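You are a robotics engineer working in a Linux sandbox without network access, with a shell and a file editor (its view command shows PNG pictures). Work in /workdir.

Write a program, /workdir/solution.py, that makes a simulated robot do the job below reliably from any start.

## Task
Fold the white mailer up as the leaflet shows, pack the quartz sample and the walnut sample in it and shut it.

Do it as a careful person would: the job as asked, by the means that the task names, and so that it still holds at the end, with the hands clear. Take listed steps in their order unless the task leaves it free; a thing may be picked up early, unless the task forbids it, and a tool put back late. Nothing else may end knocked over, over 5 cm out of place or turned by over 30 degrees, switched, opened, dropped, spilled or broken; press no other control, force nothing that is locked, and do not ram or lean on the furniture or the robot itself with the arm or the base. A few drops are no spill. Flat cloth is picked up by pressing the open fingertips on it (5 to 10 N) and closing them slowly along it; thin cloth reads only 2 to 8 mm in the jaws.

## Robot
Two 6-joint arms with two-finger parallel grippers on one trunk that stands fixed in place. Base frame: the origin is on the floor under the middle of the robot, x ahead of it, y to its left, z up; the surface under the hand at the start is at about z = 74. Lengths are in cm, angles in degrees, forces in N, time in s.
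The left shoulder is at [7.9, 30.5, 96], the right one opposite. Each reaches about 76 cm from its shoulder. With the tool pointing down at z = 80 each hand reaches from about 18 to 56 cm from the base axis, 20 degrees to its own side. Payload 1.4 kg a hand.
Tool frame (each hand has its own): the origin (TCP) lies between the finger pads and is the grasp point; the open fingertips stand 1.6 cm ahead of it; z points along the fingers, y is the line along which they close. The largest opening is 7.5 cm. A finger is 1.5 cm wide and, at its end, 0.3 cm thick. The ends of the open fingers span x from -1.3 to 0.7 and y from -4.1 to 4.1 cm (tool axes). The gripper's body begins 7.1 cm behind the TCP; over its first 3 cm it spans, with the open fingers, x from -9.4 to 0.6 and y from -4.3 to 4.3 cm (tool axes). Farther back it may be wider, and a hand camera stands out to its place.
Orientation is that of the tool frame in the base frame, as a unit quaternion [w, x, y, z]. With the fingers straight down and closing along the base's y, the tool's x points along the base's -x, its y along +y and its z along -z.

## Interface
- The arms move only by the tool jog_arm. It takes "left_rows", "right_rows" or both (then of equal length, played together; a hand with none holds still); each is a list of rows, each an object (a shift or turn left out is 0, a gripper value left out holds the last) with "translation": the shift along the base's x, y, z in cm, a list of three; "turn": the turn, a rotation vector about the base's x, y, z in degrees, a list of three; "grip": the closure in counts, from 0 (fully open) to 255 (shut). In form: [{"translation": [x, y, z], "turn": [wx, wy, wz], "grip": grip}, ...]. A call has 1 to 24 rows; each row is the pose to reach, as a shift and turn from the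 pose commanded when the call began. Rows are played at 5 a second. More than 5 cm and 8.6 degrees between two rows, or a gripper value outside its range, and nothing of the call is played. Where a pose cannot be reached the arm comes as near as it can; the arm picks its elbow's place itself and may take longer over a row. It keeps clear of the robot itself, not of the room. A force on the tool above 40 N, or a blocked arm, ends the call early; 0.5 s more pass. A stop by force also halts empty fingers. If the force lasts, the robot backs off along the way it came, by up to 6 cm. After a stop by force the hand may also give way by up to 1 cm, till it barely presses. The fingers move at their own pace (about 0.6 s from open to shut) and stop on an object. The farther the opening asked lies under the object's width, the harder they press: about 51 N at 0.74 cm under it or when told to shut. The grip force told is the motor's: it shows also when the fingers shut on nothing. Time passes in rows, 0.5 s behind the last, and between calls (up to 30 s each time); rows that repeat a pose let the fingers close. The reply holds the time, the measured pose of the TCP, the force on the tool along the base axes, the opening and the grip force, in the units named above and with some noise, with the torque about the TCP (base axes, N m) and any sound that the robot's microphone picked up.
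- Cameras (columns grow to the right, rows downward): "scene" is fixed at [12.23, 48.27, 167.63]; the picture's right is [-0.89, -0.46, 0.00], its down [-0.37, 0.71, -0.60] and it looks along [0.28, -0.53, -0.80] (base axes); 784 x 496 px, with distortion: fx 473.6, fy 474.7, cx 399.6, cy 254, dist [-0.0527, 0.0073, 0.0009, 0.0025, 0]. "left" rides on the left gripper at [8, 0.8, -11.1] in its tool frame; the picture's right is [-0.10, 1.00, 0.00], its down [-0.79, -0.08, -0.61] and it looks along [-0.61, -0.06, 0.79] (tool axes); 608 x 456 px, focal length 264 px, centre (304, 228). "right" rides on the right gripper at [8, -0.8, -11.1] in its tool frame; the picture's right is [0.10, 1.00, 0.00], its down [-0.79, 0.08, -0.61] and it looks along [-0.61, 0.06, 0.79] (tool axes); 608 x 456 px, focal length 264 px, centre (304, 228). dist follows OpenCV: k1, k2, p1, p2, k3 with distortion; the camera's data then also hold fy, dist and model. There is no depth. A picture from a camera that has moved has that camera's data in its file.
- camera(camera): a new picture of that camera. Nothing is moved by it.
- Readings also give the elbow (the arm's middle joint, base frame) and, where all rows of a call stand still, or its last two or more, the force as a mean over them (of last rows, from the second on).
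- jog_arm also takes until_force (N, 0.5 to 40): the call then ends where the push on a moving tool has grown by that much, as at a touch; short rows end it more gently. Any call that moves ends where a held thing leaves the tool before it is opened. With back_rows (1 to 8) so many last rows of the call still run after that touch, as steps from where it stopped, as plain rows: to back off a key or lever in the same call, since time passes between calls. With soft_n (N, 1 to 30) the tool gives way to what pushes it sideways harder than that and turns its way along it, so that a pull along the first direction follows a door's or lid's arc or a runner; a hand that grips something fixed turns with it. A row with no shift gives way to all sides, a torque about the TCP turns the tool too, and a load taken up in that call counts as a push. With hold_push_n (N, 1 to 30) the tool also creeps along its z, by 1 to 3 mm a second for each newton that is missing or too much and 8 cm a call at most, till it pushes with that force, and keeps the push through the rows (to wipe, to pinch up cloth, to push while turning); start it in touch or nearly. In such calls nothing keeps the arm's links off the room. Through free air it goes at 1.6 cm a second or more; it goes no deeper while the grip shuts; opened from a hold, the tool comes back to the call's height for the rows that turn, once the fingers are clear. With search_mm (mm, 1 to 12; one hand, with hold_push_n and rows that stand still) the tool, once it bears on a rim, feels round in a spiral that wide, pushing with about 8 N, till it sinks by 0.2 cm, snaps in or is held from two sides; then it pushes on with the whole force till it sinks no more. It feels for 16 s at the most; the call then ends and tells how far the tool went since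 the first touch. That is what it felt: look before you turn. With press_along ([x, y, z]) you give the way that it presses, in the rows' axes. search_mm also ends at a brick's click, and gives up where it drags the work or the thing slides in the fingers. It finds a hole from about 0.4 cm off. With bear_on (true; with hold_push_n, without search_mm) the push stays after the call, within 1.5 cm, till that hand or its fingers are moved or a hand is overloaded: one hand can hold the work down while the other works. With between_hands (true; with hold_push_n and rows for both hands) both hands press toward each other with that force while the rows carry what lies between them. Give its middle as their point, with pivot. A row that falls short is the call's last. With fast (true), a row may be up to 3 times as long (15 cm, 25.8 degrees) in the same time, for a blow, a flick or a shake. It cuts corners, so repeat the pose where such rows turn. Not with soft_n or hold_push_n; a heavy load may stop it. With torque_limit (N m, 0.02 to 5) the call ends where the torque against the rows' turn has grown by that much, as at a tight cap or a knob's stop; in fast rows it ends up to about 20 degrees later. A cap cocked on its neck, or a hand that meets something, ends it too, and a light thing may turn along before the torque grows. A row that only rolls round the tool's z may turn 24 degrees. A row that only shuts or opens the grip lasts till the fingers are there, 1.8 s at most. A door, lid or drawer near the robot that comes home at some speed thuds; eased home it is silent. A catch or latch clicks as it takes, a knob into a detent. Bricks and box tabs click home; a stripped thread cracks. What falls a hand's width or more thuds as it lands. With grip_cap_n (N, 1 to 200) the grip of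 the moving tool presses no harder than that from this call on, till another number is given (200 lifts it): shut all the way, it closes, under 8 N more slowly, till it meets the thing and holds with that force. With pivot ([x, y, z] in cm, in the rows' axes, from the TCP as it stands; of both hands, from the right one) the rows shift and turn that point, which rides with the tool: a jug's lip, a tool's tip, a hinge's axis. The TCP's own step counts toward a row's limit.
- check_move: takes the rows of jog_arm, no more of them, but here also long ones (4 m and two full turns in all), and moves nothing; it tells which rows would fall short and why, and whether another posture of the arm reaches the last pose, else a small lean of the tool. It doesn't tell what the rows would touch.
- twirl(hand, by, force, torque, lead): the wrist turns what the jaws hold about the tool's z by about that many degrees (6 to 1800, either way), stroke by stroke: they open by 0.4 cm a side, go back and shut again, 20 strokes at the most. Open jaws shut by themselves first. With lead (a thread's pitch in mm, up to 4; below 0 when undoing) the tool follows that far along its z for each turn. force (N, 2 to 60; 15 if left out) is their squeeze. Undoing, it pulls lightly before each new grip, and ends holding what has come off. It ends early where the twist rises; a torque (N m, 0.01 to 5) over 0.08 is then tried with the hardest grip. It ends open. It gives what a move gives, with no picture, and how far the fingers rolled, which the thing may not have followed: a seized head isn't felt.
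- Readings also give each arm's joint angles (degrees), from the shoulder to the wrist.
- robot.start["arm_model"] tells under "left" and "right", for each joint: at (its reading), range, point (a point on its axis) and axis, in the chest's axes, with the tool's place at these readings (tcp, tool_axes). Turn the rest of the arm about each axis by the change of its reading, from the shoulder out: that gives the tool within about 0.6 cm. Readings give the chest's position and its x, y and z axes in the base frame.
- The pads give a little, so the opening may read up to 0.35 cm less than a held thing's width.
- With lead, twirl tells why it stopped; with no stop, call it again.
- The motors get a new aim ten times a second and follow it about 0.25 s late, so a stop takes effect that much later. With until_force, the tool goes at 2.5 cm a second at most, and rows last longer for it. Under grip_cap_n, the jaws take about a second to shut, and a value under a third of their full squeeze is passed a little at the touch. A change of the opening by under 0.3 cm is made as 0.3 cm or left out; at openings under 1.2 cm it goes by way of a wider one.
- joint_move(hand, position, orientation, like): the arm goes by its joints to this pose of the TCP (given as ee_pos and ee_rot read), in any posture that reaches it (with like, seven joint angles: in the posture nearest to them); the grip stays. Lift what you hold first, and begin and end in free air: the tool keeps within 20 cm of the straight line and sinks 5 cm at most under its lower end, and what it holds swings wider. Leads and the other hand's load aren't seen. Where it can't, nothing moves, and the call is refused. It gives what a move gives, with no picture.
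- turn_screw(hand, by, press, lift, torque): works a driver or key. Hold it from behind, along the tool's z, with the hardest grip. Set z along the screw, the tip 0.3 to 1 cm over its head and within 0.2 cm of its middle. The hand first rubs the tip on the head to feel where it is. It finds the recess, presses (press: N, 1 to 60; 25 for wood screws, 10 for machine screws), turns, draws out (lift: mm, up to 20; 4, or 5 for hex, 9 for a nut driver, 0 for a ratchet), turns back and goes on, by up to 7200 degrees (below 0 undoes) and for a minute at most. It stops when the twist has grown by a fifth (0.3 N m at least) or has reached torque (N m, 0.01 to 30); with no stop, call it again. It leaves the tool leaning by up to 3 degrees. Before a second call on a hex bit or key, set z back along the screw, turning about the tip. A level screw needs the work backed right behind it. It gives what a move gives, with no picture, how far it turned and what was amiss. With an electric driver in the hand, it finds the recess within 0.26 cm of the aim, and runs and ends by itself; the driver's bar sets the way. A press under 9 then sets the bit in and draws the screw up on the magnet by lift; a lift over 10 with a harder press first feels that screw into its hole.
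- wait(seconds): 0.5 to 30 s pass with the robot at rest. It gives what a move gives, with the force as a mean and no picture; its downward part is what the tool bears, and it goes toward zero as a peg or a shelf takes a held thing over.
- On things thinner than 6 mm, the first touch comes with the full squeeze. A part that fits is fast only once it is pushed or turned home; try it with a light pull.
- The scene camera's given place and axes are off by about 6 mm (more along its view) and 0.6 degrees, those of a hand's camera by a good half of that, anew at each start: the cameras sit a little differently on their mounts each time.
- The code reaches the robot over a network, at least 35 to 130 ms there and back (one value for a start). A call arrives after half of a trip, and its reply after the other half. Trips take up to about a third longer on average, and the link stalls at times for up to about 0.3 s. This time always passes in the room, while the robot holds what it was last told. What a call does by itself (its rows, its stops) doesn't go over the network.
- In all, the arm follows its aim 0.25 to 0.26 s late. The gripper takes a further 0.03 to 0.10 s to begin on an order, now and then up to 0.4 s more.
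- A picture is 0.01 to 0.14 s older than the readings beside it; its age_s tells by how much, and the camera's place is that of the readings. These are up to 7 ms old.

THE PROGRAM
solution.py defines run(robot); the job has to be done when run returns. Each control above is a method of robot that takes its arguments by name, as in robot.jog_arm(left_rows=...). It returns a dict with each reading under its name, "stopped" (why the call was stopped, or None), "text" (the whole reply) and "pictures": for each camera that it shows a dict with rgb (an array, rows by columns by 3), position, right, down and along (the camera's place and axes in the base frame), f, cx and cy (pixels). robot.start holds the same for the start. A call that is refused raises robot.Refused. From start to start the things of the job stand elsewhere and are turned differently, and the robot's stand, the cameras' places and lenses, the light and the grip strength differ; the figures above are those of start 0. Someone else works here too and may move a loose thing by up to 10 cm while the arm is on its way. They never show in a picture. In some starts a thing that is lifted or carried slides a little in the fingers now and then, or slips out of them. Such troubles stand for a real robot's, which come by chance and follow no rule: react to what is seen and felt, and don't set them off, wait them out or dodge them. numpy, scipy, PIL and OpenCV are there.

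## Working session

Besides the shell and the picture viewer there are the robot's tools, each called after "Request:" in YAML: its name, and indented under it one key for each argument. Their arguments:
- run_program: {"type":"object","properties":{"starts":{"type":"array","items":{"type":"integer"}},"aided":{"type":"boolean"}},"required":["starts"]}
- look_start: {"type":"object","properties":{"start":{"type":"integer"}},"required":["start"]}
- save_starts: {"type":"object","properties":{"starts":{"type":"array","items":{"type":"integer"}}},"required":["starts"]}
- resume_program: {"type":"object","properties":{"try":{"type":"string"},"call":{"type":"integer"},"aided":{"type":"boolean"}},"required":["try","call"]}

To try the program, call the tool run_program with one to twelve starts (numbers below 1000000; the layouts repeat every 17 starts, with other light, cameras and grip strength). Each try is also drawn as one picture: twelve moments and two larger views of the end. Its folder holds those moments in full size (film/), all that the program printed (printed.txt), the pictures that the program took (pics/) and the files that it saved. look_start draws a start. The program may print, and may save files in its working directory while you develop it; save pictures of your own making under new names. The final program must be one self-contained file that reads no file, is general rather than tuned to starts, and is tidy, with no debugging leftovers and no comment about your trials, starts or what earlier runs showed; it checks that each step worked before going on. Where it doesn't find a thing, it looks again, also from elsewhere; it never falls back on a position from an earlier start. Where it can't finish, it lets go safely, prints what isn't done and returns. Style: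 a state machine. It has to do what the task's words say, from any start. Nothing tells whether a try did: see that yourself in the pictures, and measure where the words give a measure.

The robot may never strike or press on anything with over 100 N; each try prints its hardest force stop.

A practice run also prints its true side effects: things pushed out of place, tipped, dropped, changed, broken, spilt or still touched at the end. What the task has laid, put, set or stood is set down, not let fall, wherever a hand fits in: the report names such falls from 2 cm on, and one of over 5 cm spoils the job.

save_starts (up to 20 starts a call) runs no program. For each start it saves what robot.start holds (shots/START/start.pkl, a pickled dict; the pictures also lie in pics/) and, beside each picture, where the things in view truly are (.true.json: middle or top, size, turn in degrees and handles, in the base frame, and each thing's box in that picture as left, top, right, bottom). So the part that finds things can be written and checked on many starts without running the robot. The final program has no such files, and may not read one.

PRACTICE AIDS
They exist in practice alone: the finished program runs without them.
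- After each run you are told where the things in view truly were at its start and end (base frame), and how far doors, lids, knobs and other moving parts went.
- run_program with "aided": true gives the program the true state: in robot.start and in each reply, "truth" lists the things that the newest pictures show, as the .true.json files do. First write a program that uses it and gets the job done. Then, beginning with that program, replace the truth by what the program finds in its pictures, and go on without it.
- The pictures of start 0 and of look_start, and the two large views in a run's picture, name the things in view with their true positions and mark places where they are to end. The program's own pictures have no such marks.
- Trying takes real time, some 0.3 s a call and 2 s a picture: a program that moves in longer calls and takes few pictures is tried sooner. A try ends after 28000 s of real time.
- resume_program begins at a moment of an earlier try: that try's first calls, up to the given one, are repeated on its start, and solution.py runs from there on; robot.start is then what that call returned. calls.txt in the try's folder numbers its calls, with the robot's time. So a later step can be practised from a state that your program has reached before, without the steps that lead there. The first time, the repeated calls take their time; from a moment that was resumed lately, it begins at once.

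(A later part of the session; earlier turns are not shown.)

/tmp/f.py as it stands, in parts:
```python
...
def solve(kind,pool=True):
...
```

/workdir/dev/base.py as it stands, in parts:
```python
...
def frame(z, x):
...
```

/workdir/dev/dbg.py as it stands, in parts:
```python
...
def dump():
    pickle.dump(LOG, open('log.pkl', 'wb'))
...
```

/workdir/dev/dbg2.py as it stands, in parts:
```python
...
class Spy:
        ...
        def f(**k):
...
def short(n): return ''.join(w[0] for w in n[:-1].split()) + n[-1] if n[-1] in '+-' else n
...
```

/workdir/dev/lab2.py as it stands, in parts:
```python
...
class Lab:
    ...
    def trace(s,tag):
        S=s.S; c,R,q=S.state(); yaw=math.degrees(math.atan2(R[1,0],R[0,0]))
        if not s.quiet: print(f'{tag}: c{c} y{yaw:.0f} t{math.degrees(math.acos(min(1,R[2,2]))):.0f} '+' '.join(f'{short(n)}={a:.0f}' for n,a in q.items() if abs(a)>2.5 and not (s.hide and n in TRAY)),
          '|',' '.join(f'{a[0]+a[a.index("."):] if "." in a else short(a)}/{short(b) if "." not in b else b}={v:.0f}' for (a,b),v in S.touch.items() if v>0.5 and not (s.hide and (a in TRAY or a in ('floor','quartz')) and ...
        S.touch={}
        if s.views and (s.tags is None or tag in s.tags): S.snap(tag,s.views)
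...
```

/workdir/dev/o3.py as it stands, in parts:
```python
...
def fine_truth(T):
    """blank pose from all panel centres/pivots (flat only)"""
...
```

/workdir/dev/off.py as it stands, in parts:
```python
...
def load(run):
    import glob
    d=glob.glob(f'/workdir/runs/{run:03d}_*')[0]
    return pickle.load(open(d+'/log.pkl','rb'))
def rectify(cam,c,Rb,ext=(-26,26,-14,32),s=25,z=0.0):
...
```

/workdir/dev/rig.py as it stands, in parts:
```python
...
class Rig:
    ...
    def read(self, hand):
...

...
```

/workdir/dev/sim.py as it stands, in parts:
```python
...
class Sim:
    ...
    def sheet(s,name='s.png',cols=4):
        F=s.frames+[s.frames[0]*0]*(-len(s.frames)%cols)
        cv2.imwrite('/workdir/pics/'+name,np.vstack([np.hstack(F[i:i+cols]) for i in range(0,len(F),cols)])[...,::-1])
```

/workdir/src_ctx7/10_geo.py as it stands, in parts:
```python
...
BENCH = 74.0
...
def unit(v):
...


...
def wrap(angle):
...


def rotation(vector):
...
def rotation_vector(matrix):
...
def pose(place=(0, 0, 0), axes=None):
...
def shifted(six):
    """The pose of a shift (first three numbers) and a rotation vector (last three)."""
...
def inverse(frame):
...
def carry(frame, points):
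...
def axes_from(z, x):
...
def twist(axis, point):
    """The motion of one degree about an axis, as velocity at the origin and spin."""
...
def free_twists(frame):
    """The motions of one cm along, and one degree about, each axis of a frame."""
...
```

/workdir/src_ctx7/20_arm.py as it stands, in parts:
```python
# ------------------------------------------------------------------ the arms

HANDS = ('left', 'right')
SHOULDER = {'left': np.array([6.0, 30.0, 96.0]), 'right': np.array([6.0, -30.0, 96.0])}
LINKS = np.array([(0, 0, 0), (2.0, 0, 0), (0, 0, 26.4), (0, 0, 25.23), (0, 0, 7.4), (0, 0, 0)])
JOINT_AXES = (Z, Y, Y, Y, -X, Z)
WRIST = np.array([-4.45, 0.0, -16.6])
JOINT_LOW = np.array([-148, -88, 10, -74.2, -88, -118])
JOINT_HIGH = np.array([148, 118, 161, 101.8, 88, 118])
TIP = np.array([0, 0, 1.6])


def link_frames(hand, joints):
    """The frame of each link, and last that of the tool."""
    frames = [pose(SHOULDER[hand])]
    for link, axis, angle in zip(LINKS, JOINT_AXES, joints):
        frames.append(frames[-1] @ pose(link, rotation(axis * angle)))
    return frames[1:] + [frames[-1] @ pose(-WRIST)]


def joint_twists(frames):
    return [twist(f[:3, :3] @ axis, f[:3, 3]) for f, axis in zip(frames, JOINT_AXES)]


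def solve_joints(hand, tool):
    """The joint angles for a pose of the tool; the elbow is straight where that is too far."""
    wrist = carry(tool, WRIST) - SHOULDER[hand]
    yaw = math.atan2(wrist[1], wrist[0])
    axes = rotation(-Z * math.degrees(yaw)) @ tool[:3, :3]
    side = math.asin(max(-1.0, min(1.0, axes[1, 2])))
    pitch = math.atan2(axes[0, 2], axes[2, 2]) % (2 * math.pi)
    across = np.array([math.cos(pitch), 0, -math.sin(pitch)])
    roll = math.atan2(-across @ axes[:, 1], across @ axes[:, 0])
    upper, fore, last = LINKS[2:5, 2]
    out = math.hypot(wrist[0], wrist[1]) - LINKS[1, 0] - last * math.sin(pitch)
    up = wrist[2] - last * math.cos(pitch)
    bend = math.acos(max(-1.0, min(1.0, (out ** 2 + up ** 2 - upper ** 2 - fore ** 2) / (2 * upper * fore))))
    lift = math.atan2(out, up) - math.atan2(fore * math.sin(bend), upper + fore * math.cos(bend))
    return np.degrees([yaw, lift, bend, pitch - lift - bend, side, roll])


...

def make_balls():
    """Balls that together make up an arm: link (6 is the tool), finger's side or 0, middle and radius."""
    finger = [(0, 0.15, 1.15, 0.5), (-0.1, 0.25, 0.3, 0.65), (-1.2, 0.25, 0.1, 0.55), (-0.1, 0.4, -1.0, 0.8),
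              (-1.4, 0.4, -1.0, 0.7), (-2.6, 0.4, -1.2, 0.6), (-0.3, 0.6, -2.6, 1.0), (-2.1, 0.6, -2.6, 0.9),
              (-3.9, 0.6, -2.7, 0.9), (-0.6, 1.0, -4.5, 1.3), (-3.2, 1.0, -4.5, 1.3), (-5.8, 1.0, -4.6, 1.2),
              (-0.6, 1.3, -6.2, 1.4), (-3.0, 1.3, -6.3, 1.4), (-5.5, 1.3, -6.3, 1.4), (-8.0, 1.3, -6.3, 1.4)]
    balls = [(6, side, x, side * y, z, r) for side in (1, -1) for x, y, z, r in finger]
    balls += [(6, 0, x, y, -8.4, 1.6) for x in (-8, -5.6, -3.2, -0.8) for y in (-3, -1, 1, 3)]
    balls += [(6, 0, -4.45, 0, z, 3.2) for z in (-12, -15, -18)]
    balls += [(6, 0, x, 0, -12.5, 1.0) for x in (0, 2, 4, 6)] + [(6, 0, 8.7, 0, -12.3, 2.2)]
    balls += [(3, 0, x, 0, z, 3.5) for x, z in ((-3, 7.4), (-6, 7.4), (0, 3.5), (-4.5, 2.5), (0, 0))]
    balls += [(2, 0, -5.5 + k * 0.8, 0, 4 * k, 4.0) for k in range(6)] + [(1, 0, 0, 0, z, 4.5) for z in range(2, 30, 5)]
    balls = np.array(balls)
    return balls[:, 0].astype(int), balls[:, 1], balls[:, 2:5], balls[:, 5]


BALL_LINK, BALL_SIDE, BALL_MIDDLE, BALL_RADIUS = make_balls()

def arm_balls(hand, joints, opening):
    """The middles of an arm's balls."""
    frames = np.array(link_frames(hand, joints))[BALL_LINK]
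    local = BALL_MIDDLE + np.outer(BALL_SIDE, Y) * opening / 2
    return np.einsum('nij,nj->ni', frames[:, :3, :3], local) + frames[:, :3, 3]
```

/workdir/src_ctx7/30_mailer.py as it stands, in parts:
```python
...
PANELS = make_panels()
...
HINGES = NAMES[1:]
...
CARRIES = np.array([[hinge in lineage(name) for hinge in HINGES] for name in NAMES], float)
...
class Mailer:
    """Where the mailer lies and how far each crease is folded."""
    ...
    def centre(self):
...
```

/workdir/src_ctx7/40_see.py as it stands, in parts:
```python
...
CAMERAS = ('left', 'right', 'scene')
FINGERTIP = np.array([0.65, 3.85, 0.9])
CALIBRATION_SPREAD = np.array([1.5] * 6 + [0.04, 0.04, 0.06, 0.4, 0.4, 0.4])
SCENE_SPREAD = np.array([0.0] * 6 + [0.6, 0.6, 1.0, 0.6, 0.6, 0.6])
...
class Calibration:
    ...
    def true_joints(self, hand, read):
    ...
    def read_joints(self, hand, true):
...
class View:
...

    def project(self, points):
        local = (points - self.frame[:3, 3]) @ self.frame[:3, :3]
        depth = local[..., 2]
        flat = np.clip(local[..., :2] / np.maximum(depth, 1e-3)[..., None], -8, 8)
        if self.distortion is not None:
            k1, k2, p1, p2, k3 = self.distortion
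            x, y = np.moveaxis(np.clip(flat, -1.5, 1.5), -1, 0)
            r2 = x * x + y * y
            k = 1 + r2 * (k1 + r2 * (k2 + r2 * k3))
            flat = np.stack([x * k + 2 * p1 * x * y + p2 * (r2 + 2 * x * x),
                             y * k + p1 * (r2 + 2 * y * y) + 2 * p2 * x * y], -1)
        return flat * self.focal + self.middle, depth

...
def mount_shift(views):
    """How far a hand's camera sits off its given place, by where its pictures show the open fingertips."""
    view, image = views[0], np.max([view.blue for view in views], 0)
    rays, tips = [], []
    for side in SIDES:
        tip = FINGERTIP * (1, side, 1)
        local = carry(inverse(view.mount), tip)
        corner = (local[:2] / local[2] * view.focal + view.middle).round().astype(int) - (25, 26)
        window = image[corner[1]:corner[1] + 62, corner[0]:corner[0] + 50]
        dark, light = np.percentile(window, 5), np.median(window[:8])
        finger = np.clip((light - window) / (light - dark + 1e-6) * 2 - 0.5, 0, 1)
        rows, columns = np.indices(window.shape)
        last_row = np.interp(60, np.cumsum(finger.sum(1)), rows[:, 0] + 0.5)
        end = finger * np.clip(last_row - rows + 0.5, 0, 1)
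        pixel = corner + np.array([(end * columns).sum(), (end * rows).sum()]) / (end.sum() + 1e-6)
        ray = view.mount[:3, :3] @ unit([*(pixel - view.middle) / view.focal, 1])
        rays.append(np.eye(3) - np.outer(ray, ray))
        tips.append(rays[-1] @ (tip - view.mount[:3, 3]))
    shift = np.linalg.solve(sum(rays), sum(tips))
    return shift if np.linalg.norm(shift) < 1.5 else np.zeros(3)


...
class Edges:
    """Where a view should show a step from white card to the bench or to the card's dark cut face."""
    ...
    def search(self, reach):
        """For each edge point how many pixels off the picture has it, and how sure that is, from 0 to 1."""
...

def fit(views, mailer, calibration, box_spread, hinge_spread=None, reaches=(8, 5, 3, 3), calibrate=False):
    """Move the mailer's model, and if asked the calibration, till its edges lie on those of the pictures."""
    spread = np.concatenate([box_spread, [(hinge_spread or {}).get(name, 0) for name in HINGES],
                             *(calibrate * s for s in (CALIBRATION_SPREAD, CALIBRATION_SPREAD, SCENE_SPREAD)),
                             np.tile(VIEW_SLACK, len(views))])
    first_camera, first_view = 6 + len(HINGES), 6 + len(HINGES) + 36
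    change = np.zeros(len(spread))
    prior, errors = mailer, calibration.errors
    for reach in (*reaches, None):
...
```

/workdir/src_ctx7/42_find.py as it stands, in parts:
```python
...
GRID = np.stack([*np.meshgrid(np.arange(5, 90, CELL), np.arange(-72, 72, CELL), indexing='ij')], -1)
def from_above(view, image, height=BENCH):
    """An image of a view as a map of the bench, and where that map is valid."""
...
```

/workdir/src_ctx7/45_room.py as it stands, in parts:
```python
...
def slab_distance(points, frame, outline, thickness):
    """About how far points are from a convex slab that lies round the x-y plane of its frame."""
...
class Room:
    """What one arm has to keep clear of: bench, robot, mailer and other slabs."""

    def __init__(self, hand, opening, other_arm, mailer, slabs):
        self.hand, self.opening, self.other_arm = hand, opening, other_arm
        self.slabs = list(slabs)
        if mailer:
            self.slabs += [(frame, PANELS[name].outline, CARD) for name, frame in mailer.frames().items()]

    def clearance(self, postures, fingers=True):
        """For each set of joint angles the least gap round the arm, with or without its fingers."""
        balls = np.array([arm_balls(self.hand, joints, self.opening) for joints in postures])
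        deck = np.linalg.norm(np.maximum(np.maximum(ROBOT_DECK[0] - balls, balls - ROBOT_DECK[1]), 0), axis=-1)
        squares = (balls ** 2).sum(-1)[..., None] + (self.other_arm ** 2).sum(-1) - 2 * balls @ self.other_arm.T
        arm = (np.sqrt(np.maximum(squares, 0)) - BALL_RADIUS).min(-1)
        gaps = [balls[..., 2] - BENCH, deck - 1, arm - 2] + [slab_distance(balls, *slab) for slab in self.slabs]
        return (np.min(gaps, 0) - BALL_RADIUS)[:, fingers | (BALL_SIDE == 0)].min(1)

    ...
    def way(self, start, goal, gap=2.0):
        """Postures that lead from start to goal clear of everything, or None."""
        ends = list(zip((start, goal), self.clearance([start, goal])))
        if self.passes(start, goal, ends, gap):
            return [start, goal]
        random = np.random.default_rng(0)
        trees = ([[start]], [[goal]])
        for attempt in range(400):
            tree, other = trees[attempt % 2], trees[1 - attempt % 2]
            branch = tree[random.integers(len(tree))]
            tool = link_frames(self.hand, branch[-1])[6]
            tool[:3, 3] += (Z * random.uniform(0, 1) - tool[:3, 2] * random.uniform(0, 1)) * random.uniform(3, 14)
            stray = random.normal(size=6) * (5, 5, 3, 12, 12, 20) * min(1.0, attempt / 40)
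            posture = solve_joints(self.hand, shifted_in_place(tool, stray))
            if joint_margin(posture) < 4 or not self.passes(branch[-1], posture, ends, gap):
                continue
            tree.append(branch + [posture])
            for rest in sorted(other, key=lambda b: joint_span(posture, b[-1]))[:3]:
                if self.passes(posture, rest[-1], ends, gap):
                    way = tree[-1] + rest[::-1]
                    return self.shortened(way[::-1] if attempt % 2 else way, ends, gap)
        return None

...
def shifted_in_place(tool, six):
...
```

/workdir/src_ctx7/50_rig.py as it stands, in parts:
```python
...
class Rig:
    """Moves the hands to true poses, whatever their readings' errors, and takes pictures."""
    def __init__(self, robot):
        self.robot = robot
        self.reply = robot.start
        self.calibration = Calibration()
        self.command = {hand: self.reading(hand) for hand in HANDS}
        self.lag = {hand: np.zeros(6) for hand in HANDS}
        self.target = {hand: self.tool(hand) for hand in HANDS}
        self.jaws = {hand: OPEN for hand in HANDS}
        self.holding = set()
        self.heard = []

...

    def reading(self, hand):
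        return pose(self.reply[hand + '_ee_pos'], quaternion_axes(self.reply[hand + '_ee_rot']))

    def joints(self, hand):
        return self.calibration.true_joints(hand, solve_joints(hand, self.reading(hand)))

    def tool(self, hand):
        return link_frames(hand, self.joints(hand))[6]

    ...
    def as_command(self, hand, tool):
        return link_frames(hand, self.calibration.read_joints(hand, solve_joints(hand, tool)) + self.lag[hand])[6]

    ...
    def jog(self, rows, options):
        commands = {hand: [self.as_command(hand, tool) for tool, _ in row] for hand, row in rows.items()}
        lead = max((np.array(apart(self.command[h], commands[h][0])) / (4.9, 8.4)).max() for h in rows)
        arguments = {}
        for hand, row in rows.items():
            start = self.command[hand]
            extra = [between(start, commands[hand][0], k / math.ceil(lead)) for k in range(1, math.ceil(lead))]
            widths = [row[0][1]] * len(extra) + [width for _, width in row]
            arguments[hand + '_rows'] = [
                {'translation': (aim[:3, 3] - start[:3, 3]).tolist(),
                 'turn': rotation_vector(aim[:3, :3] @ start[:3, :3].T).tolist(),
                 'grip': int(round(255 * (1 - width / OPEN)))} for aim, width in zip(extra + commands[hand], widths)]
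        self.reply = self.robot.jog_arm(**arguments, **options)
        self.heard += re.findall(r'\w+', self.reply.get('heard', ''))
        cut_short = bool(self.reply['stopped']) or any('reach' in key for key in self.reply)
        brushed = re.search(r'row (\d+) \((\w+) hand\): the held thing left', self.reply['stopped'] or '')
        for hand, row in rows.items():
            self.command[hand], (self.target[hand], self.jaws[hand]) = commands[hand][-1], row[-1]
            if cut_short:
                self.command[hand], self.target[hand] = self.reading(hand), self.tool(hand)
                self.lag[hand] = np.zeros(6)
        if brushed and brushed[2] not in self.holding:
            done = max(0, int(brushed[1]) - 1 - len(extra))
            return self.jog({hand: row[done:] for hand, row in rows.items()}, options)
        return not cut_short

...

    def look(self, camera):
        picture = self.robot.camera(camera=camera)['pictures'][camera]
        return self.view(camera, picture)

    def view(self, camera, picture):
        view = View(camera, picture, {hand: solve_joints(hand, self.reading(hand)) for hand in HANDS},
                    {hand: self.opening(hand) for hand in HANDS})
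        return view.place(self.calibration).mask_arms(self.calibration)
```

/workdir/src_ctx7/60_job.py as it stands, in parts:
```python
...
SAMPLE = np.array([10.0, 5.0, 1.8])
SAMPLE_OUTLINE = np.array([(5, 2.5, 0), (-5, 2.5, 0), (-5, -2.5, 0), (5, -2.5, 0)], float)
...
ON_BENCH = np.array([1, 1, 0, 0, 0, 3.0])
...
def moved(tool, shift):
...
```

```bash
cd /workdir && python - <<'EOF'
s=open('src/20_arm.py').read()
head='''# ------------------------------------------------------------------ the arms

HANDS = ('left', 'right')
OWN_SIDE = {'left': 1, 'right': -1}
SHOULDER = {hand: pose((6, 30 * side, 96)) for hand, side in OWN_SIDE.items()}
LINKS = np.array([(0, 0, 0), (2.0, 0, 0), (0, 0, 26.4), (0, 0, 25.23), (0, 0, 7.4), (0, 0, 0)])
JOINT_AXES = (Z, Y, Y, Y, -X, Z)
WRIST = np.array([-4.45, 0.0, -16.6])
JOINT_LOW = np.array([-148, -88, 10, -74.2, -88, -118])
JOINT_HIGH = np.array([148, 118, 161, 101.8, 88, 118])
TIP = np.array([0, 0, 1.6])
HOME_JOINTS = np.array([0, 27.7, 88.4, 64, 0, 0])


def other(hand):
    return HANDS[1 - HANDS.index(hand)]


def link_frames(shoulder, joints):
    """The frame of each link, and last that of the tool."""
    frames = [shoulder]
    for link, axis, angle in zip(LINKS, JOINT_AXES, joints):
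        frames.append(frames[-1] @ pose(link, rotation(axis * angle)))
    return frames[1:] + [frames[-1] @ pose(-WRIST)]


def solve_joints(shoulder, tool):
    """The joint angles for a pose of the tool; the elbow is straight where that is too far."""
    tool = inverse(shoulder) @ tool
    wrist = carry(tool, WRIST)
    yaw = math.atan2(wrist[1], wrist[0])
    axes = rotation(-Z * math.degrees(yaw)) @ tool[:3, :3]
    side = math.asin(max(-1.0, min(1.0, axes[1, 2])))
    pitch = math.atan2(axes[0, 2], axes[2, 2]) % (2 * math.pi)
    across = np.array([math.cos(pitch), 0, -math.sin(pitch)])
    roll = math.atan2(-across @ axes[:, 1], across @ axes[:, 0])
    upper, fore, last = LINKS[2:5, 2]
    out = math.hypot(wrist[0], wrist[1]) - LINKS[1, 0] - last * math.sin(pitch)
    up = wrist[2] - last * math.cos(pitch)
    bend = math.acos(max(-1.0, min(1.0, (out ** 2 + up ** 2 - upper ** 2 - fore ** 2) / (2 * upper * fore))))
    lift = math.atan2(out, up) - math.atan2(fore * math.sin(bend), upper + fore * math.cos(bend))
    return np.degrees([yaw, lift, bend, pitch - lift - bend, side, roll])


def joint_margin(joints):
    return float(min((joints - JOINT_LOW).min(), (JOINT_HIGH - joints).min()))


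def sag(joints):
    """How far the arm's weight bends each joint beyond what its motor reads."""
    upper, fore, pitch = np.radians(np.cumsum(joints[1:4]))
    wrist = 1.8 * math.sin(pitch)
    elbow = wrist + 5.2 * math.sin(fore)
    sideways = math.cos(pitch) * math.sin(math.radians(joints[4]))
    return np.array([0, 0.038 * (elbow + 8.2 * math.sin(upper)), 0.03 * elbow, 0.3 * wrist, 0.37 * sideways, 0])


'''
balls=s[s.index('def make_balls'):s.index('def arm_balls')]
tail='''class Arm:
    """Where an arm truly is when it reads certain joint angles.

    Its errors are the offsets of the six readings, then the shift and the turn of its shoulder. In the
    middle of its reach the readings place the tool nearly right, whatever their offsets."""

    def __init__(self, hand, errors):
        self.offsets = errors[:6]
        self.shoulder = SHOULDER[hand] @ shifted(errors[6:] + (0, 0, 0.1, 0.13 * OWN_SIDE[hand], -0.77, 0))
        miss = self.tool(HOME_JOINTS) - link_frames(SHOULDER[hand], HOME_JOINTS)[6]
        self.shoulder[:3, 3] -= 0.86 * (miss[:3, 3] - errors[6:9])

    def frames(self, joints):
        return link_frames(self.shoulder, joints + self.offsets + sag(joints))

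    def tool(self, joints):
        return self.frames(joints)[6]

    def joints(self, tool):
        true = solve_joints(self.shoulder, tool)
        joints = true - self.offsets - sag(true - self.offsets)
        return joints if true[2] > 0 else joints * (1, 1, 0, 1, 1, 1)

    def balls(self, joints, opening):
        """The middles of the arm's balls."""
        frames = np.array(self.frames(joints))[BALL_LINK]
        local = BALL_MIDDLE + np.outer(BALL_SIDE, Y) * opening / 2
        return np.einsum('nij,nj->ni', frames[:, :3, :3], local) + frames[:, :3, 3]


'''
tail=tail.replace('''        joints = true - self.offsets - sag(true - self.offsets)
        return joints if true[2] > 0 else joints * (1, 1, 0, 1, 1, 1)
''','''        return true - self.offsets - sag(true - self.offsets)
''').replace("(0, 0, 0.1, 0.13","(0, 0, 0, 0.13").replace("self.shoulder[:3, 3] -= 0.86 * (miss[:3, 3] - errors[6:9])","self.shoulder[:3, 3] += 0.09 * Z - 0.86 * (miss[:3, 3] - errors[6:9])")
open('src/20_arm.py','w').write(head+balls+tail)

s=open('src/40_see.py').read()
a=s.index('CALIBRATION_SPREAD'); b=s.index('    def project')
s=s[:a]+'''HAND_SPREAD = np.array([0.4, 0.4, 0.4, 3, 1, 3, 0.15, 0.15, 0.12, 0.15, 0.25, 0, 0.04, 0.04, 0.06, 0.35, 0.35, 0.35])
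SCENE_SPREAD = np.array([0.0] * 12 + [0.6, 0.6, 1.0, 0.6, 0.6, 0.6])
VIEW_SLACK = np.array([0.06, 0.06, 0.06, 0.15, 0.15, 0.15])


class Calibration:
    """For each camera the twelve errors of its arm and the six of its mount."""

    def __init__(self, errors=None):
        self.errors = np.zeros((3, 18)) if errors is None else errors
        self.arms = {hand: Arm(hand, errors[:12]) for hand, errors in zip(HANDS, self.errors)}


class View:
    """A picture, with its camera and how the arms stood."""

    def __init__(self, camera, picture, joints, openings):
        self.camera, self.joints, self.openings = camera, joints, openings
        self.rgb = picture['rgb']
        self.blue = cv2.GaussianBlur(self.rgb[..., 2].astype(np.float32), (0, 0), 0.7)
        self.focal = np.array([picture['f'], picture.get('fy', picture['f'])], float)
        self.middle = np.array([picture['cx'], picture['cy']], float) - 0.5
        self.distortion = picture.get('dist')
        self.frame = pose(picture['position'], axes_from(picture['along'], picture['right']))
        self.mount = self.frame
        if camera in HANDS:
            self.mount = inverse(link_frames(SHOULDER[camera], joints[camera])[6]) @ self.frame
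        self.clear = None

    def frame_by(self, calibration):
        """The camera's pose; a hand's camera errs about the fingertips, which it sees."""
        error = shifted(calibration.errors[CAMERAS.index(self.camera), 12:])
        if self.camera not in HANDS:
            return self.mount @ error
        pivot = pose(FINGERTIP * (1, 0, 1))
        return calibration.arms[self.camera].tool(self.joints[self.camera]) @ pivot @ error @ inverse(pivot) @ self.mount

    def place(self, calibration):
        """Set the camera's pose, and mark the pixels that the arms leave clear."""
        self.frame = self.frame_by(calibration)
        covered = np.zeros(self.blue.shape, np.uint8)
        shell = np.array([unit(p) for p in itertools.product((-1, 0, 1), repeat=3) if any(p)]) * 1.05
        for hand, arm in calibration.arms.items():
            middles = arm.balls(self.joints[hand], self.openings[hand])
            pixels, depth = self.project(middles[:, None] + BALL_RADIUS[:, None, None] * shell)
            for outline in pixels[(depth > 1.5).all(1)]:
                cv2.fillConvexPoly(covered, cv2.convexHull(outline.round().astype(np.int32)), 1)
        covered = cv2.morphologyEx(covered, cv2.MORPH_CLOSE, np.ones((15, 15), np.uint8))
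        self.clear = 1 - cv2.dilate(covered, np.ones((7, 7), np.uint8)).astype(np.float32)
        return self

'''+s[b:]
a=s.index('def fit(')
s=s[:a]+'''class Fit:
    """A mailer, and if asked a calibration, moved from a guess till the edges lie on those of the pictures."""

    def __init__(self, views, guess, calibration, box_spread, hinge_spread, reaches=(16, 10, 6, 4, 3, 2), calibrate=False):
        self.views, self.guess, self.errors, self.calibrate = views, guess, calibration.errors, calibrate
        self.calibration = calibration
        parts = [box_spread, [hinge_spread.get(name, 0) for name in HINGES], np.tile(VIEW_SLACK, len(views))]
        parts += [HAND_SPREAD, HAND_SPREAD, SCENE_SPREAD] * calibrate
        self.spread, self.bounds = np.concatenate(parts), np.cumsum([len(part) for part in parts])
        change = np.zeros(len(self.spread))
        for reach in reaches:
            self.apply(change * self.spread)
            rows, offsets, weights = self.measure(reach)
            step = np.zeros(len(change))
            for scale in reach * np.array([1, 0.5, 0.25, 0.17]):
                weight = weights / (scale ** 2 + (offsets - rows @ step) ** 2) / 4
                step = np.linalg.solve((rows.T * weight) @ rows + np.eye(len(step)), rows.T @ (weight * offsets) - change)
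            change += step
        self.apply(change * self.spread)
        edges = [Edges(view, self.mailer) for view in views]
        self.panels = np.concatenate([edge.panel for edge in edges])
        self.sure = np.concatenate([edge.search(2)[1] for edge in edges])
        self.score = self.sure.sum() - 0.3 * len(self.sure) - (change[6:self.bounds[1]] ** 2).sum() / 2

    def share(self):
        """What share of the edges that should show the pictures bear out."""
        return self.sure.sum() / (len(self.sure) + 10)

    def apply(self, change):
        box, hinges, slack, errors = np.split(change, self.bounds[:3])
        self.mailer = Mailer(self.guess.frame @ shifted(box),
                             {name: self.guess.angles[name] + d for name, d in zip(HINGES, hinges)})
        if self.calibrate:
            self.calibration = Calibration(self.errors + errors.reshape(3, -1))
        for view, own in zip(self.views, slack.reshape(-1, 6)):
            view.frame = view.frame_by(self.calibration) @ shifted(own)

    def measure(self, reach):
        """How each edge point would move with each unknown, how far off it is, and how sure that is."""
        frames = self.mailer.frames()
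        hinges = np.array([twist(frames[name][:3, :3] @ PANELS[name].axis, carry(frames[name], PANELS[name].crease))
                           for name in HINGES])
        nudged = [Calibration(self.calibration.errors + 0.01 * error) for error in np.eye(18) if self.calibrate]
        rows, found = [], []
        for k, view in enumerate(self.views):
            edges = Edges(view, self.mailer)
            row = np.zeros((len(edges.panel), len(self.spread)))
            box, creases, slack, errors = np.split(row, self.bounds[:3], axis=1)
            box[:] = edges.response @ np.array(free_twists(self.mailer.frame)).T
            creases[:] = (edges.response @ hinges.T) * CARRIES[edges.panel]
            slack[:, 6 * k:6 * k + 6] = -edges.response @ np.array(free_twists(view.frame)).T
            for index, calibration in enumerate(nudged, 18 * CAMERAS.index(view.camera)):
                motion = view.frame_by(calibration) @ inverse(view.frame_by(self.calibration))
                errors[:, index] = -edges.response @ [*motion[:3, 3], *np.radians(rotation_vector(motion))] / 0.01
            rows.append(row * self.spread)
            found.append(edges.search(reach))
        return np.vstack(rows), *np.hstack(found)


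'''
open('src/40_see.py','w').write(s)

s=open('src/45_room.py').read()
s=s.replace('''    """What one arm has to keep clear of: bench, robot, mailer and other slabs."""

    def __init__(self, hand, opening, other_arm, mailer, slabs):
        self.hand, self.opening, self.other_arm = hand, opening, other_arm
        self.slabs = list(slabs)
''','''    """What one arm has to keep clear of: bench, robot, mailer, samples and whatever else stands about."""

    def __init__(self, arm, opening, other_arm, mailer, samples, clutter):
        self.arm, self.opening, self.other_arm, self.clutter = arm, opening, other_arm, clutter
        self.slabs = [(frame, SAMPLE_OUTLINE, SAMPLE[2]) for frame in samples]
''').replace("arm_balls(self.hand, joints, self.opening)","self.arm.balls(joints, self.opening)")
s=s.replace("        gaps = [balls[..., 2] - BENCH, deck - 1, arm - 2] + [slab_distance(balls, *slab) for slab in self.slabs]\n","        gaps = [balls[..., 2] - BENCH, deck - 1, arm - 2, map_value(self.clutter, balls)]\n        gaps += [slab_distance(balls, *slab) for slab in self.slabs]\n")
s=s.replace("link_frames(self.hand, branch[-1])[6]","self.arm.tool(branch[-1])").replace("solve_joints(self.hand, shifted_in_place(tool, stray))","self.arm.joints(shifted_in_place(tool, stray))")
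open('src/45_room.py','w').write(s)

s=open('src/50_rig.py').read()
s=s.replace("        self.lag = {hand: np.zeros(6) for hand in HANDS}\n","").replace("                self.lag[hand] = np.zeros(6)\n","")
s=s.replace('''        return self.calibration.true_joints(hand, solve_joints(hand, self.reading(hand)))
''','''        return solve_joints(SHOULDER[hand], self.reading(hand))
''').replace("        return link_frames(hand, self.joints(hand))[6]","        return self.arm(hand).tool(self.joints(hand))")
s=s.replace("    def reading(self, hand):","    def arm(self, hand):\n        return self.calibration.arms[hand]\n\n    def reading(self, hand):")
s=s.replace("link_frames(hand, self.calibration.read_joints(hand, solve_joints(hand, tool)) + self.lag[hand])[6]","link_frames(SHOULDER[hand], self.arm(hand).joints(tool))[6]")
a=s.index('    def look(self')
s=s[:a]+'''    def look(self, camera):
        return self.view(camera, self.robot.camera(camera=camera)['pictures'][camera])

    def view(self, camera, picture):
        joints, openings = ({hand: read(hand) for hand in HANDS} for read in (self.joints, self.opening))
        return View(camera, picture, joints, openings).place(self.calibration)


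'''
open('src/50_rig.py','w').write(s)
EOF
cat > dev/o2.py <<'EOF'
import sys,glob,pickle,time
for _f in sorted(glob.glob('/workdir/src/[1-6]*.py')): exec(compile(open(_f).read(),_f,'exec'))
exec(open('/workdir/dev/dbg2.py').read())
def load(pat):
    return pickle.load(open(sorted(glob.glob(f'/workdir/runs/{pat}*'))[-1]+'/log.pkl','rb'))
class Fake:
    def __init__(s,start): s.start=start; s.Refused=Exception
def views_of(L,cal=None,lo=0,hi=1e9):
    g=Rig(Fake(L[0]['reply'])); V=[]; T={t['name']:t for t in L[0]['reply'].get('truth') or []}
    if cal: g.calibration=cal
    for e in L[1:]:
        r=e['reply']; T.update({t['name']:t for t in r.get('truth') or []})
        if e['kind']=='camera':
            if lo<=e['n']<=hi: c=e['args']['camera']; v=g.view(c,r['pictures'][c]); v.n=e['n']; v.truth=dict(T); v.reply=g.reply; v.before=e.get('before'); V.append(v)
        elif 'left_ee_pos' in r: g.reply=r
    return V
def overlay(v,m,scale=1,reach=3):
    im=cv2.resize(v.rgb,None,fx=scale,fy=scale,interpolation=cv2.INTER_CUBIC); c=cv2.resize(v.clear,None,fx=scale,fy=scale)
    im[cv2.morphologyEx((c>.5).astype('u1'),cv2.MORPH_GRADIENT,np.ones((2,2)))>0]=(0,120,255)
    e=Edges(v,m); o,s=e.search(reach)
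    for p,a,b in zip(e.pixels,o,s): cv2.circle(im,tuple((((p+.5)*scale-.5)*16).astype(int)),24,(0,200,0) if b>.5 and abs(a)<1.5 else (255,200,0) if b>.5 else (255,0,0),-1,cv2.LINE_AA,4)
    cv2.putText(im,f'{getattr(v,"n","")} {v.camera}',(4,14),0,.5,(255,0,255),1)
    return im
def sheet(ims,cols=2,name='a.png',scale=1):
    ims=[np.dstack([i]*3) if i.ndim==2 else i for i in ims]
    h=max(i.shape[0] for i in ims); w=max(i.shape[1] for i in ims); M=np.zeros((h*-(-len(ims)//cols),w*cols,3),'u1')
    for k,i in enumerate(ims): M[k//cols*h:k//cols*h+i.shape[0],k%cols*w:k%cols*w+i.shape[1]]=i
    cv2.imwrite('/workdir/pics/'+name,cv2.resize(M,None,fx=scale,fy=scale,interpolation=cv2.INTER_AREA)[...,::-1])
def state_of(pat,n=None):
    d=sorted(glob.glob(f'/workdir/runs/{pat}*'))[-1]; f=f'{d}/state{n}.txt' if n else sorted(glob.glob(d+'/state*.txt'))[0]
    return eval(open(f).read()[6:])
def cal_of(pat): return Calibration(np.array(state_of(pat)['errors']))
def brief(m): return f"{m.centre.round(1)} y{m.yaw:.1f} t{math.degrees(math.acos(min(1,m.frame[2,2]))):.1f} "+' '.join(f'{short(n)}={a:.0f}' for n,a in m.angles.items() if abs(a)>1.2)
def calib(V,guess):
    errors=np.zeros((3,18))
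    for h in HANDS: errors[CAMERAS.index(h),12:15]=mount_shift([v for v in V if v.camera==h])
    c=Calibration(errors)
    for v in V: v.place(c)
    return Fit(V,guess,c,ON_BENCH,{},(30,20,12,8,5,3,2),True)
EOF
cat > /tmp/a.py <<'EOF'
exec(open('/workdir/dev/o3.py').read())
DATA=pickle.load(open('/workdir/dev/caldata.pkl','rb')); rng=np.random.default_rng(0)
for pat in ('049_start7','049_start12','049_start2'):
    L=load(pat); V=views_of(L); T={}
    for v in V: T.update(v.truth)
    m=fine_truth(T)
    for count in (4,6,6,8,20):
        W=[V[0]]
        for h in HANDS:
            c=[v for v in V if v.camera==h][:-1]; W+=[c[k] for k in rng.permutation(len(c))[:count]]
        t=time.time(); f=calib(W,m.moved(shifted([.7,-.6,0,0,0,2]))); t=time.time()-t; D=m.frame@inverse(f.mailer.frame); s=''
        for h in HANDS:
            rows=DATA[pat,h][0]; E=[]
            for r in rows:
                v=[v for v in V if v.camera==h and np.allclose(v.joints[h],r['q'])][0]; F=D@v.frame_by(f.calibration); tip=carry(inverse(r['mount']),TIP)
                E.append(np.linalg.norm(carry(F,tip)-carry(r['F'],tip)))
            s+=f' {h} med {np.median(E):.2f} 90% {np.percentile(E,90):.2f}'
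        print(pat,count,f'{t:.1f}s share {f.share():.2f} abs',(f.mailer.centre-m.centre).round(2),round(wrap(f.mailer.yaw-m.yaw),2),s)
for pat in ('048_start0','048_start2','048_start4'):
    L=load(pat); V=[v for v in views_of(L) if v.n<38]; m=fine_truth(V[-1].truth); f=calib(V[1:],m)
    print(pat,len(V),f'share {f.share():.2f} abs',(f.mailer.centre-m.centre).round(2),round(wrap(f.mailer.yaw-m.yaw),2)); print(f.calibration.errors.round(1))
    pickle.dump(f.calibration.errors,open(f'/tmp/{pat}.cal','wb'))
EOF
python /tmp/a.py
```

```text
049_start7 4 0.8s share 0.88 abs [-0 0.04 0] -0.1  left med 0.15 90% 0.32 right med 0.15 90% 0.24
049_start7 6 1.1s share 0.92 abs [0.04 -0.02 0] -0.3  left med 0.13 90% 0.25 right med 0.14 90% 0.22
049_start7 6 1.2s share 0.90 abs [-0.07 0.08 0] -0.17  left med 0.15 90% 0.22 right med 0.13 90% 0.19
049_start7 8 1.8s share 0.92 abs [-0.06 0.03 0] -0.18  left med 0.13 90% 0.29 right med 0.12 90% 0.18
049_start7 20 4.4s share 0.93 abs [-0.02 0.03 0] -0.25  left med 0.10 90% 0.15 right med 0.10 90% 0.16
049_start12 4 0.9s share 0.97 abs [0.01 0.04 0] 0.09  left med 0.16 90% 0.27 right med 0.10 90% 0.21
049_start12 6 1.2s share 0.96 abs [-0.05 0.05 0] -0.0  left med 0.11 90% 0.18 right med 0.09 90% 0.19
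049_start12 6 1.2s share 0.96 abs [0 0.03 0] 0.01  left med 0.09 90% 0.17 right med 0.10 90% 0.18
049_start12 8 1.6s share 0.97 abs [0.01 0.08 0] 0.05  left med 0.10 90% 0.17 right med 0.10 90% 0.18
049_start12 20 4.2s share 0.97 abs [-0.01 -0 0] -0.03  left med 0.09 90% 0.14 right med 0.08 90% 0.22
049_start2 4 0.9s share 0.91 abs [-0.03 0.11 0] -0.11  left med 0.18 90% 0.33 right med 0.14 90% 0.26
049_start2 6 1.2s share 0.88 abs [-0.06 0.12 0] -0.04  left med 0.14 90% 0.30 right med 0.11 90% 0.19
049_start2 6 1.2s share 0.92 abs [0.19 -0.1 0] -0.26  left med 0.35 90% 0.56 right med 0.11 90% 0.20
049_start2 8 1.6s share 0.88 abs [-0.04 0.09 0] -0.11  left med 0.10 90% 0.21 right med 0.11 90% 0.19
049_start2 20 3.9s share 0.90 abs [-0.02 0.06 0] -0.09  left med 0.10 90% 0.18 right med 0.10 90% 0.17
048_start0 14 share 0.94 abs [-0.11 -0.11 0] 0.14
[[-0.3 -0.1 0.5 3.3 0.7 0.2 0 0.1 0 -0.2 -0.1 0 0.3 0.1 -0.6 -0.2 0.1 0]
 [0.2 0.2 0 0.8 0.2 1.3 -0 -0.2 -0.1 -0.1 -0.2 0 -0.1 0.1 -0.3 -0.2 -0 0.1]
 [0 0 0 0 0 0 0 0 0 0 0 0 -0.3 0.2 -0.7 -0.1 -0.1 -0.8]]
048_start2 14 share 0.94 abs [-0.02 0.01 0] -0.27
[[-0.1 0.2 -0.1 4.7 0.2 1.3 -0 -0 0 0.1 -0 0 0.1 -0.2 -0.1 0.3 0.2 0.4]
 [-0.1 0.1 0 0.7 0.2 -1.2 0.1 0 -0 -0 0.1 0 0.1 -0 -0.4 -0 0 -0.1]
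 [0 0 0 0 0 0 0 0 0 0 0 0 -0.1 0.1 -0.7 0.3 0 0.3]]
048_start4 14 share 0.96 abs [-0.04 -0.01 0] -0.13
[[0.3 0.1 -0.1 -0.6 -0.7 1.4 0 0.1 -0.1 -0.1 0.2 0 -0.6 -0.1 0.5 -0.1 -0.1 -0.2]
 [0.1 0 0.7 1.4 0.3 0 -0.1 -0.1 -0.1 0 -0.1 0 0.1 -0.1 0.1 0.1 0.3 -0.1]
 [0 0 0 0 0 0 0 0 0 0 0 0 0.2 -0.2 0.2 0.1 0.4 0.3]]
```

```bash
cd /workdir && cat > /tmp/a.py <<'EOF'
exec(open('/workdir/dev/o3.py').read())
ims=[]
for pat in ('048_start0','048_start2','048_start4'):
    L=load(pat); cal=Calibration(pickle.load(open(f'/tmp/{pat}.cal','rb'))); V=views_of(L,cal,0,37)
    S=[]
    for v in V[1:]:
        im,ok=from_above(v,v.rgb); S.append(np.where(ok[...,None],im,np.nan))
    ims+=[np.nan_to_num(S[-1]).astype('u1')[::-1,::-1],np.nan_to_num(np.nanmedian(S,0)).astype('u1')[::-1,::-1]]
    g=Rig(Fake(L[0]['reply'])); g.calibration=cal; S=[]
    for h in HANDS:
        v=g.view(h,L[0]['reply']['pictures'][h]); im,ok=from_above(v,v.rgb); ims.append((im*ok[...,None]).astype('u1')[::-1,::-1])
sheet(ims,4,scale=1.3)
EOF
python /tmp/a.py 2>/dev/null
```

```text
(no output)
```

View /workdir/pics/a.png

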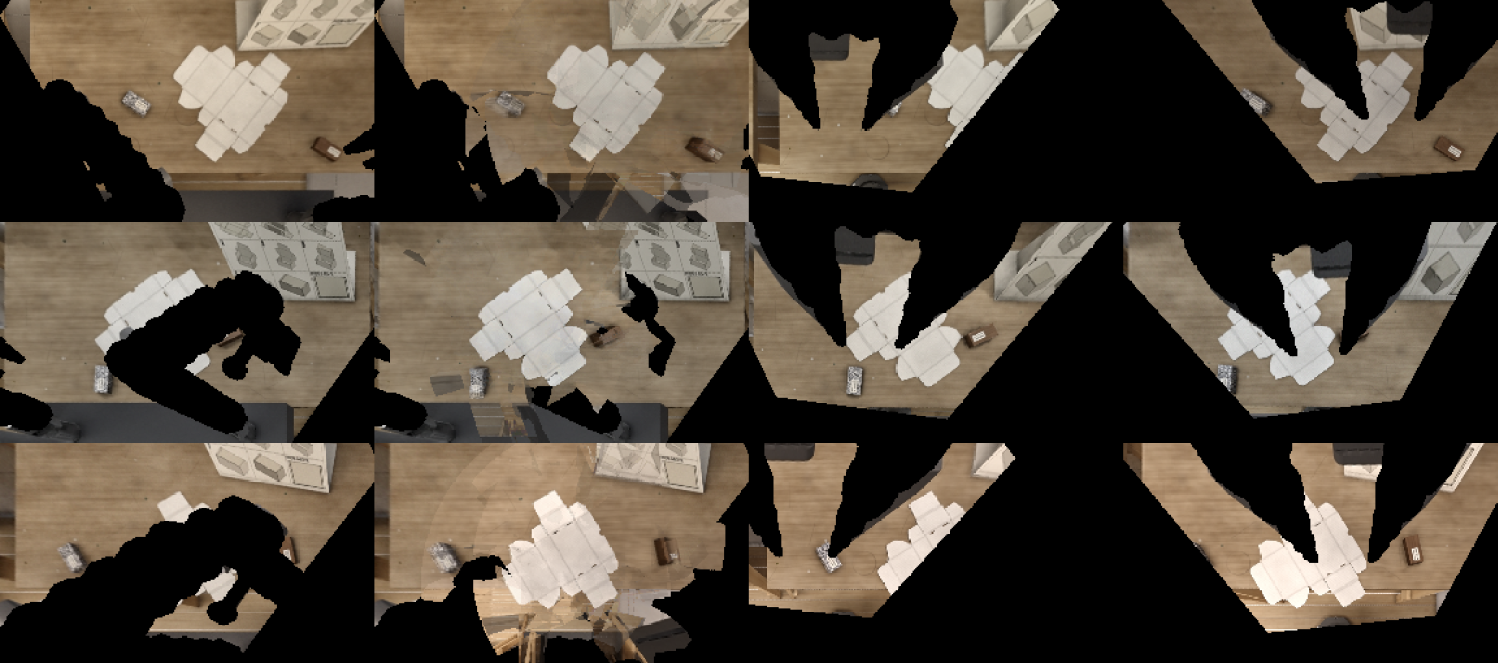

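```bash
cd /workdir && cat > /tmp/a.py <<'EOF'
exec(open('/workdir/dev/o3.py').read())
import json
def feats(v):
    L=np.log(cv2.GaussianBlur(v.rgb.astype('f4'),(0,0),0.8)+8); g=np.log(v.rgb[...,1].astype('f4')+8)
    hp=np.abs(cv2.GaussianBlur(g,(0,0),0.8)-cv2.GaussianBlur(g,(0,0),2.0))
    return np.dstack([L[...,1],L[...,0]-L[...,1],L[...,1]-L[...,2],hp])
for n in range(17):
    S=pickle.load(open(f'shots/{n}/start.pkl','rb')); g=Rig(Fake(S))
    for h,name in (('left','quartz sample'),('right','walnut sample'),('scene','walnut sample')):
        T={t['name']:t for t in json.load(open(f'shots/{n}/pics/000_{h}.true.json'))['things']}
        if name not in T or (h=='scene' and n%3): continue
        v=g.view(h,S['pictures'][h]); F=feats(v); b=T[name]['box']; cx,cy=(b[0]+b[2])//2,(b[1]+b[3])//2; r=max(3,min(b[2]-b[0],b[3]-b[1])//4)
        M,ok=from_above(v,F); ok&=(GRID[...,0]>33)&(GRID[...,0]<62)&(np.abs(GRID[...,1])<55); B=M[ok]; B=B[B[:,2]>np.percentile(B[:,2],60)*0.6]; ref=np.median(B,0); sd=np.percentile(np.abs(B-ref),90,axis=0)
        P=F[cy-r:cy+r,cx-r:cx+r].reshape(-1,4); P=P[P[:,0]<np.percentile(P[:,0],50)] if 'wal' in name else P
        A=M[ok]; white=np.median(A[A[:,2]<np.percentile(A[:,2],3)],0)
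        print(n,h[0],name[0],'bench',ref.round(2),'sd',sd.round(2),'sample',(np.median(P,0)-ref).round(2),'white',(white-ref).round(2))
EOF
python /tmp/a.py
```

```text
0 l q bench [4.83 0.16 0.27 0.01] sd [0.13 0.02 0.03 0.01] sample [-0.81 -0.09 -0.18 0] white [0.49 -0.13 -0.21 -0]
0 r w bench [4.62 0.18 0.26 0.01] sd [0.15 0.02 0.03 0.02] sample [-0.42 0.14 0.06 0.02] white [0.42 -0.13 -0.22 0.01]
0 s w bench [4.76 0.19 0.3 0.01] sd [0.17 0.02 0.03 0.02] sample [-0.47 0.13 0.06 0.03] white [0.48 -0.13 -0.22 -0]
1 l q bench [4.72 0.13 0.17 0.01] sd [0.14 0.02 0.02 0.02] sample [0.4 -0.12 -0.2 0.06] white [0.14 -0.12 -0.2 0.03]
1 r w bench [4.75 0.14 0.18 0.01] sd [0.13 0.02 0.02 0.02] sample [-0.25 0.07 -0.01 0] white [0.49 -0.12 -0.17 0.01]
2 l q bench [4.85 0.14 0.21 0.01] sd [0.17 0.02 0.02 0.03] sample [0.4 -0.11 -0.16 0.08] white [0.49 -0.11 -0.17 0]
2 r w bench [4.86 0.11 0.17 0.01] sd [0.14 0.02 0.02 0.02] sample [-0.79 -0.1 -0.17 0.01] white [-0.44 -0.11 -0.18 0]
3 l q bench [4.86 0.14 0.18 0.01] sd [0.11 0.02 0.02 0.02] sample [0.34 -0.12 -0.18 0.1] white [0.2 -0.12 -0.21 0.09]
3 r w bench [4.86 0.15 0.19 0.01] sd [0.3 0.04 0.04 0.05] sample [0.21 -0.07 -0.13 0.07] white [0.51 -0.11 -0.17 -0]
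3 s w bench [4.88 0.1 0.17 0.01] sd [0.16 0.02 0.03 0.05] sample [-0.53 0.1 0.05 0.05] white [0.53 -0.12 -0.18 -0]
4 l q bench [4.93 0.19 0.24 0.01] sd [0.13 0.02 0.03 0.02] sample [0.21 -0.13 -0.19 0.08] white [0.23 -0.13 -0.22 0.08]
4 r w bench [4.95 0.19 0.24 0.01] sd [0.2 0.03 0.04 0.04] sample [-0.5 0.13 0.07 0.06] white [0.57 -0.14 -0.2 -0.01]Traceback (most recent call last):
  File "/tmp/a.py", line 12, in <module>
    v=g.view(h,S['pictures'][h]); F=feats(v); b=T[name]['box']; cx,cy=(b[0]+b[2])//2,(b[1]+b[3])//2; r=max(3,min(b[2]-b[0],b[3]-b[1])//4)
                                                ~~~~~~~^^^^^^^
KeyError: 'box'
```

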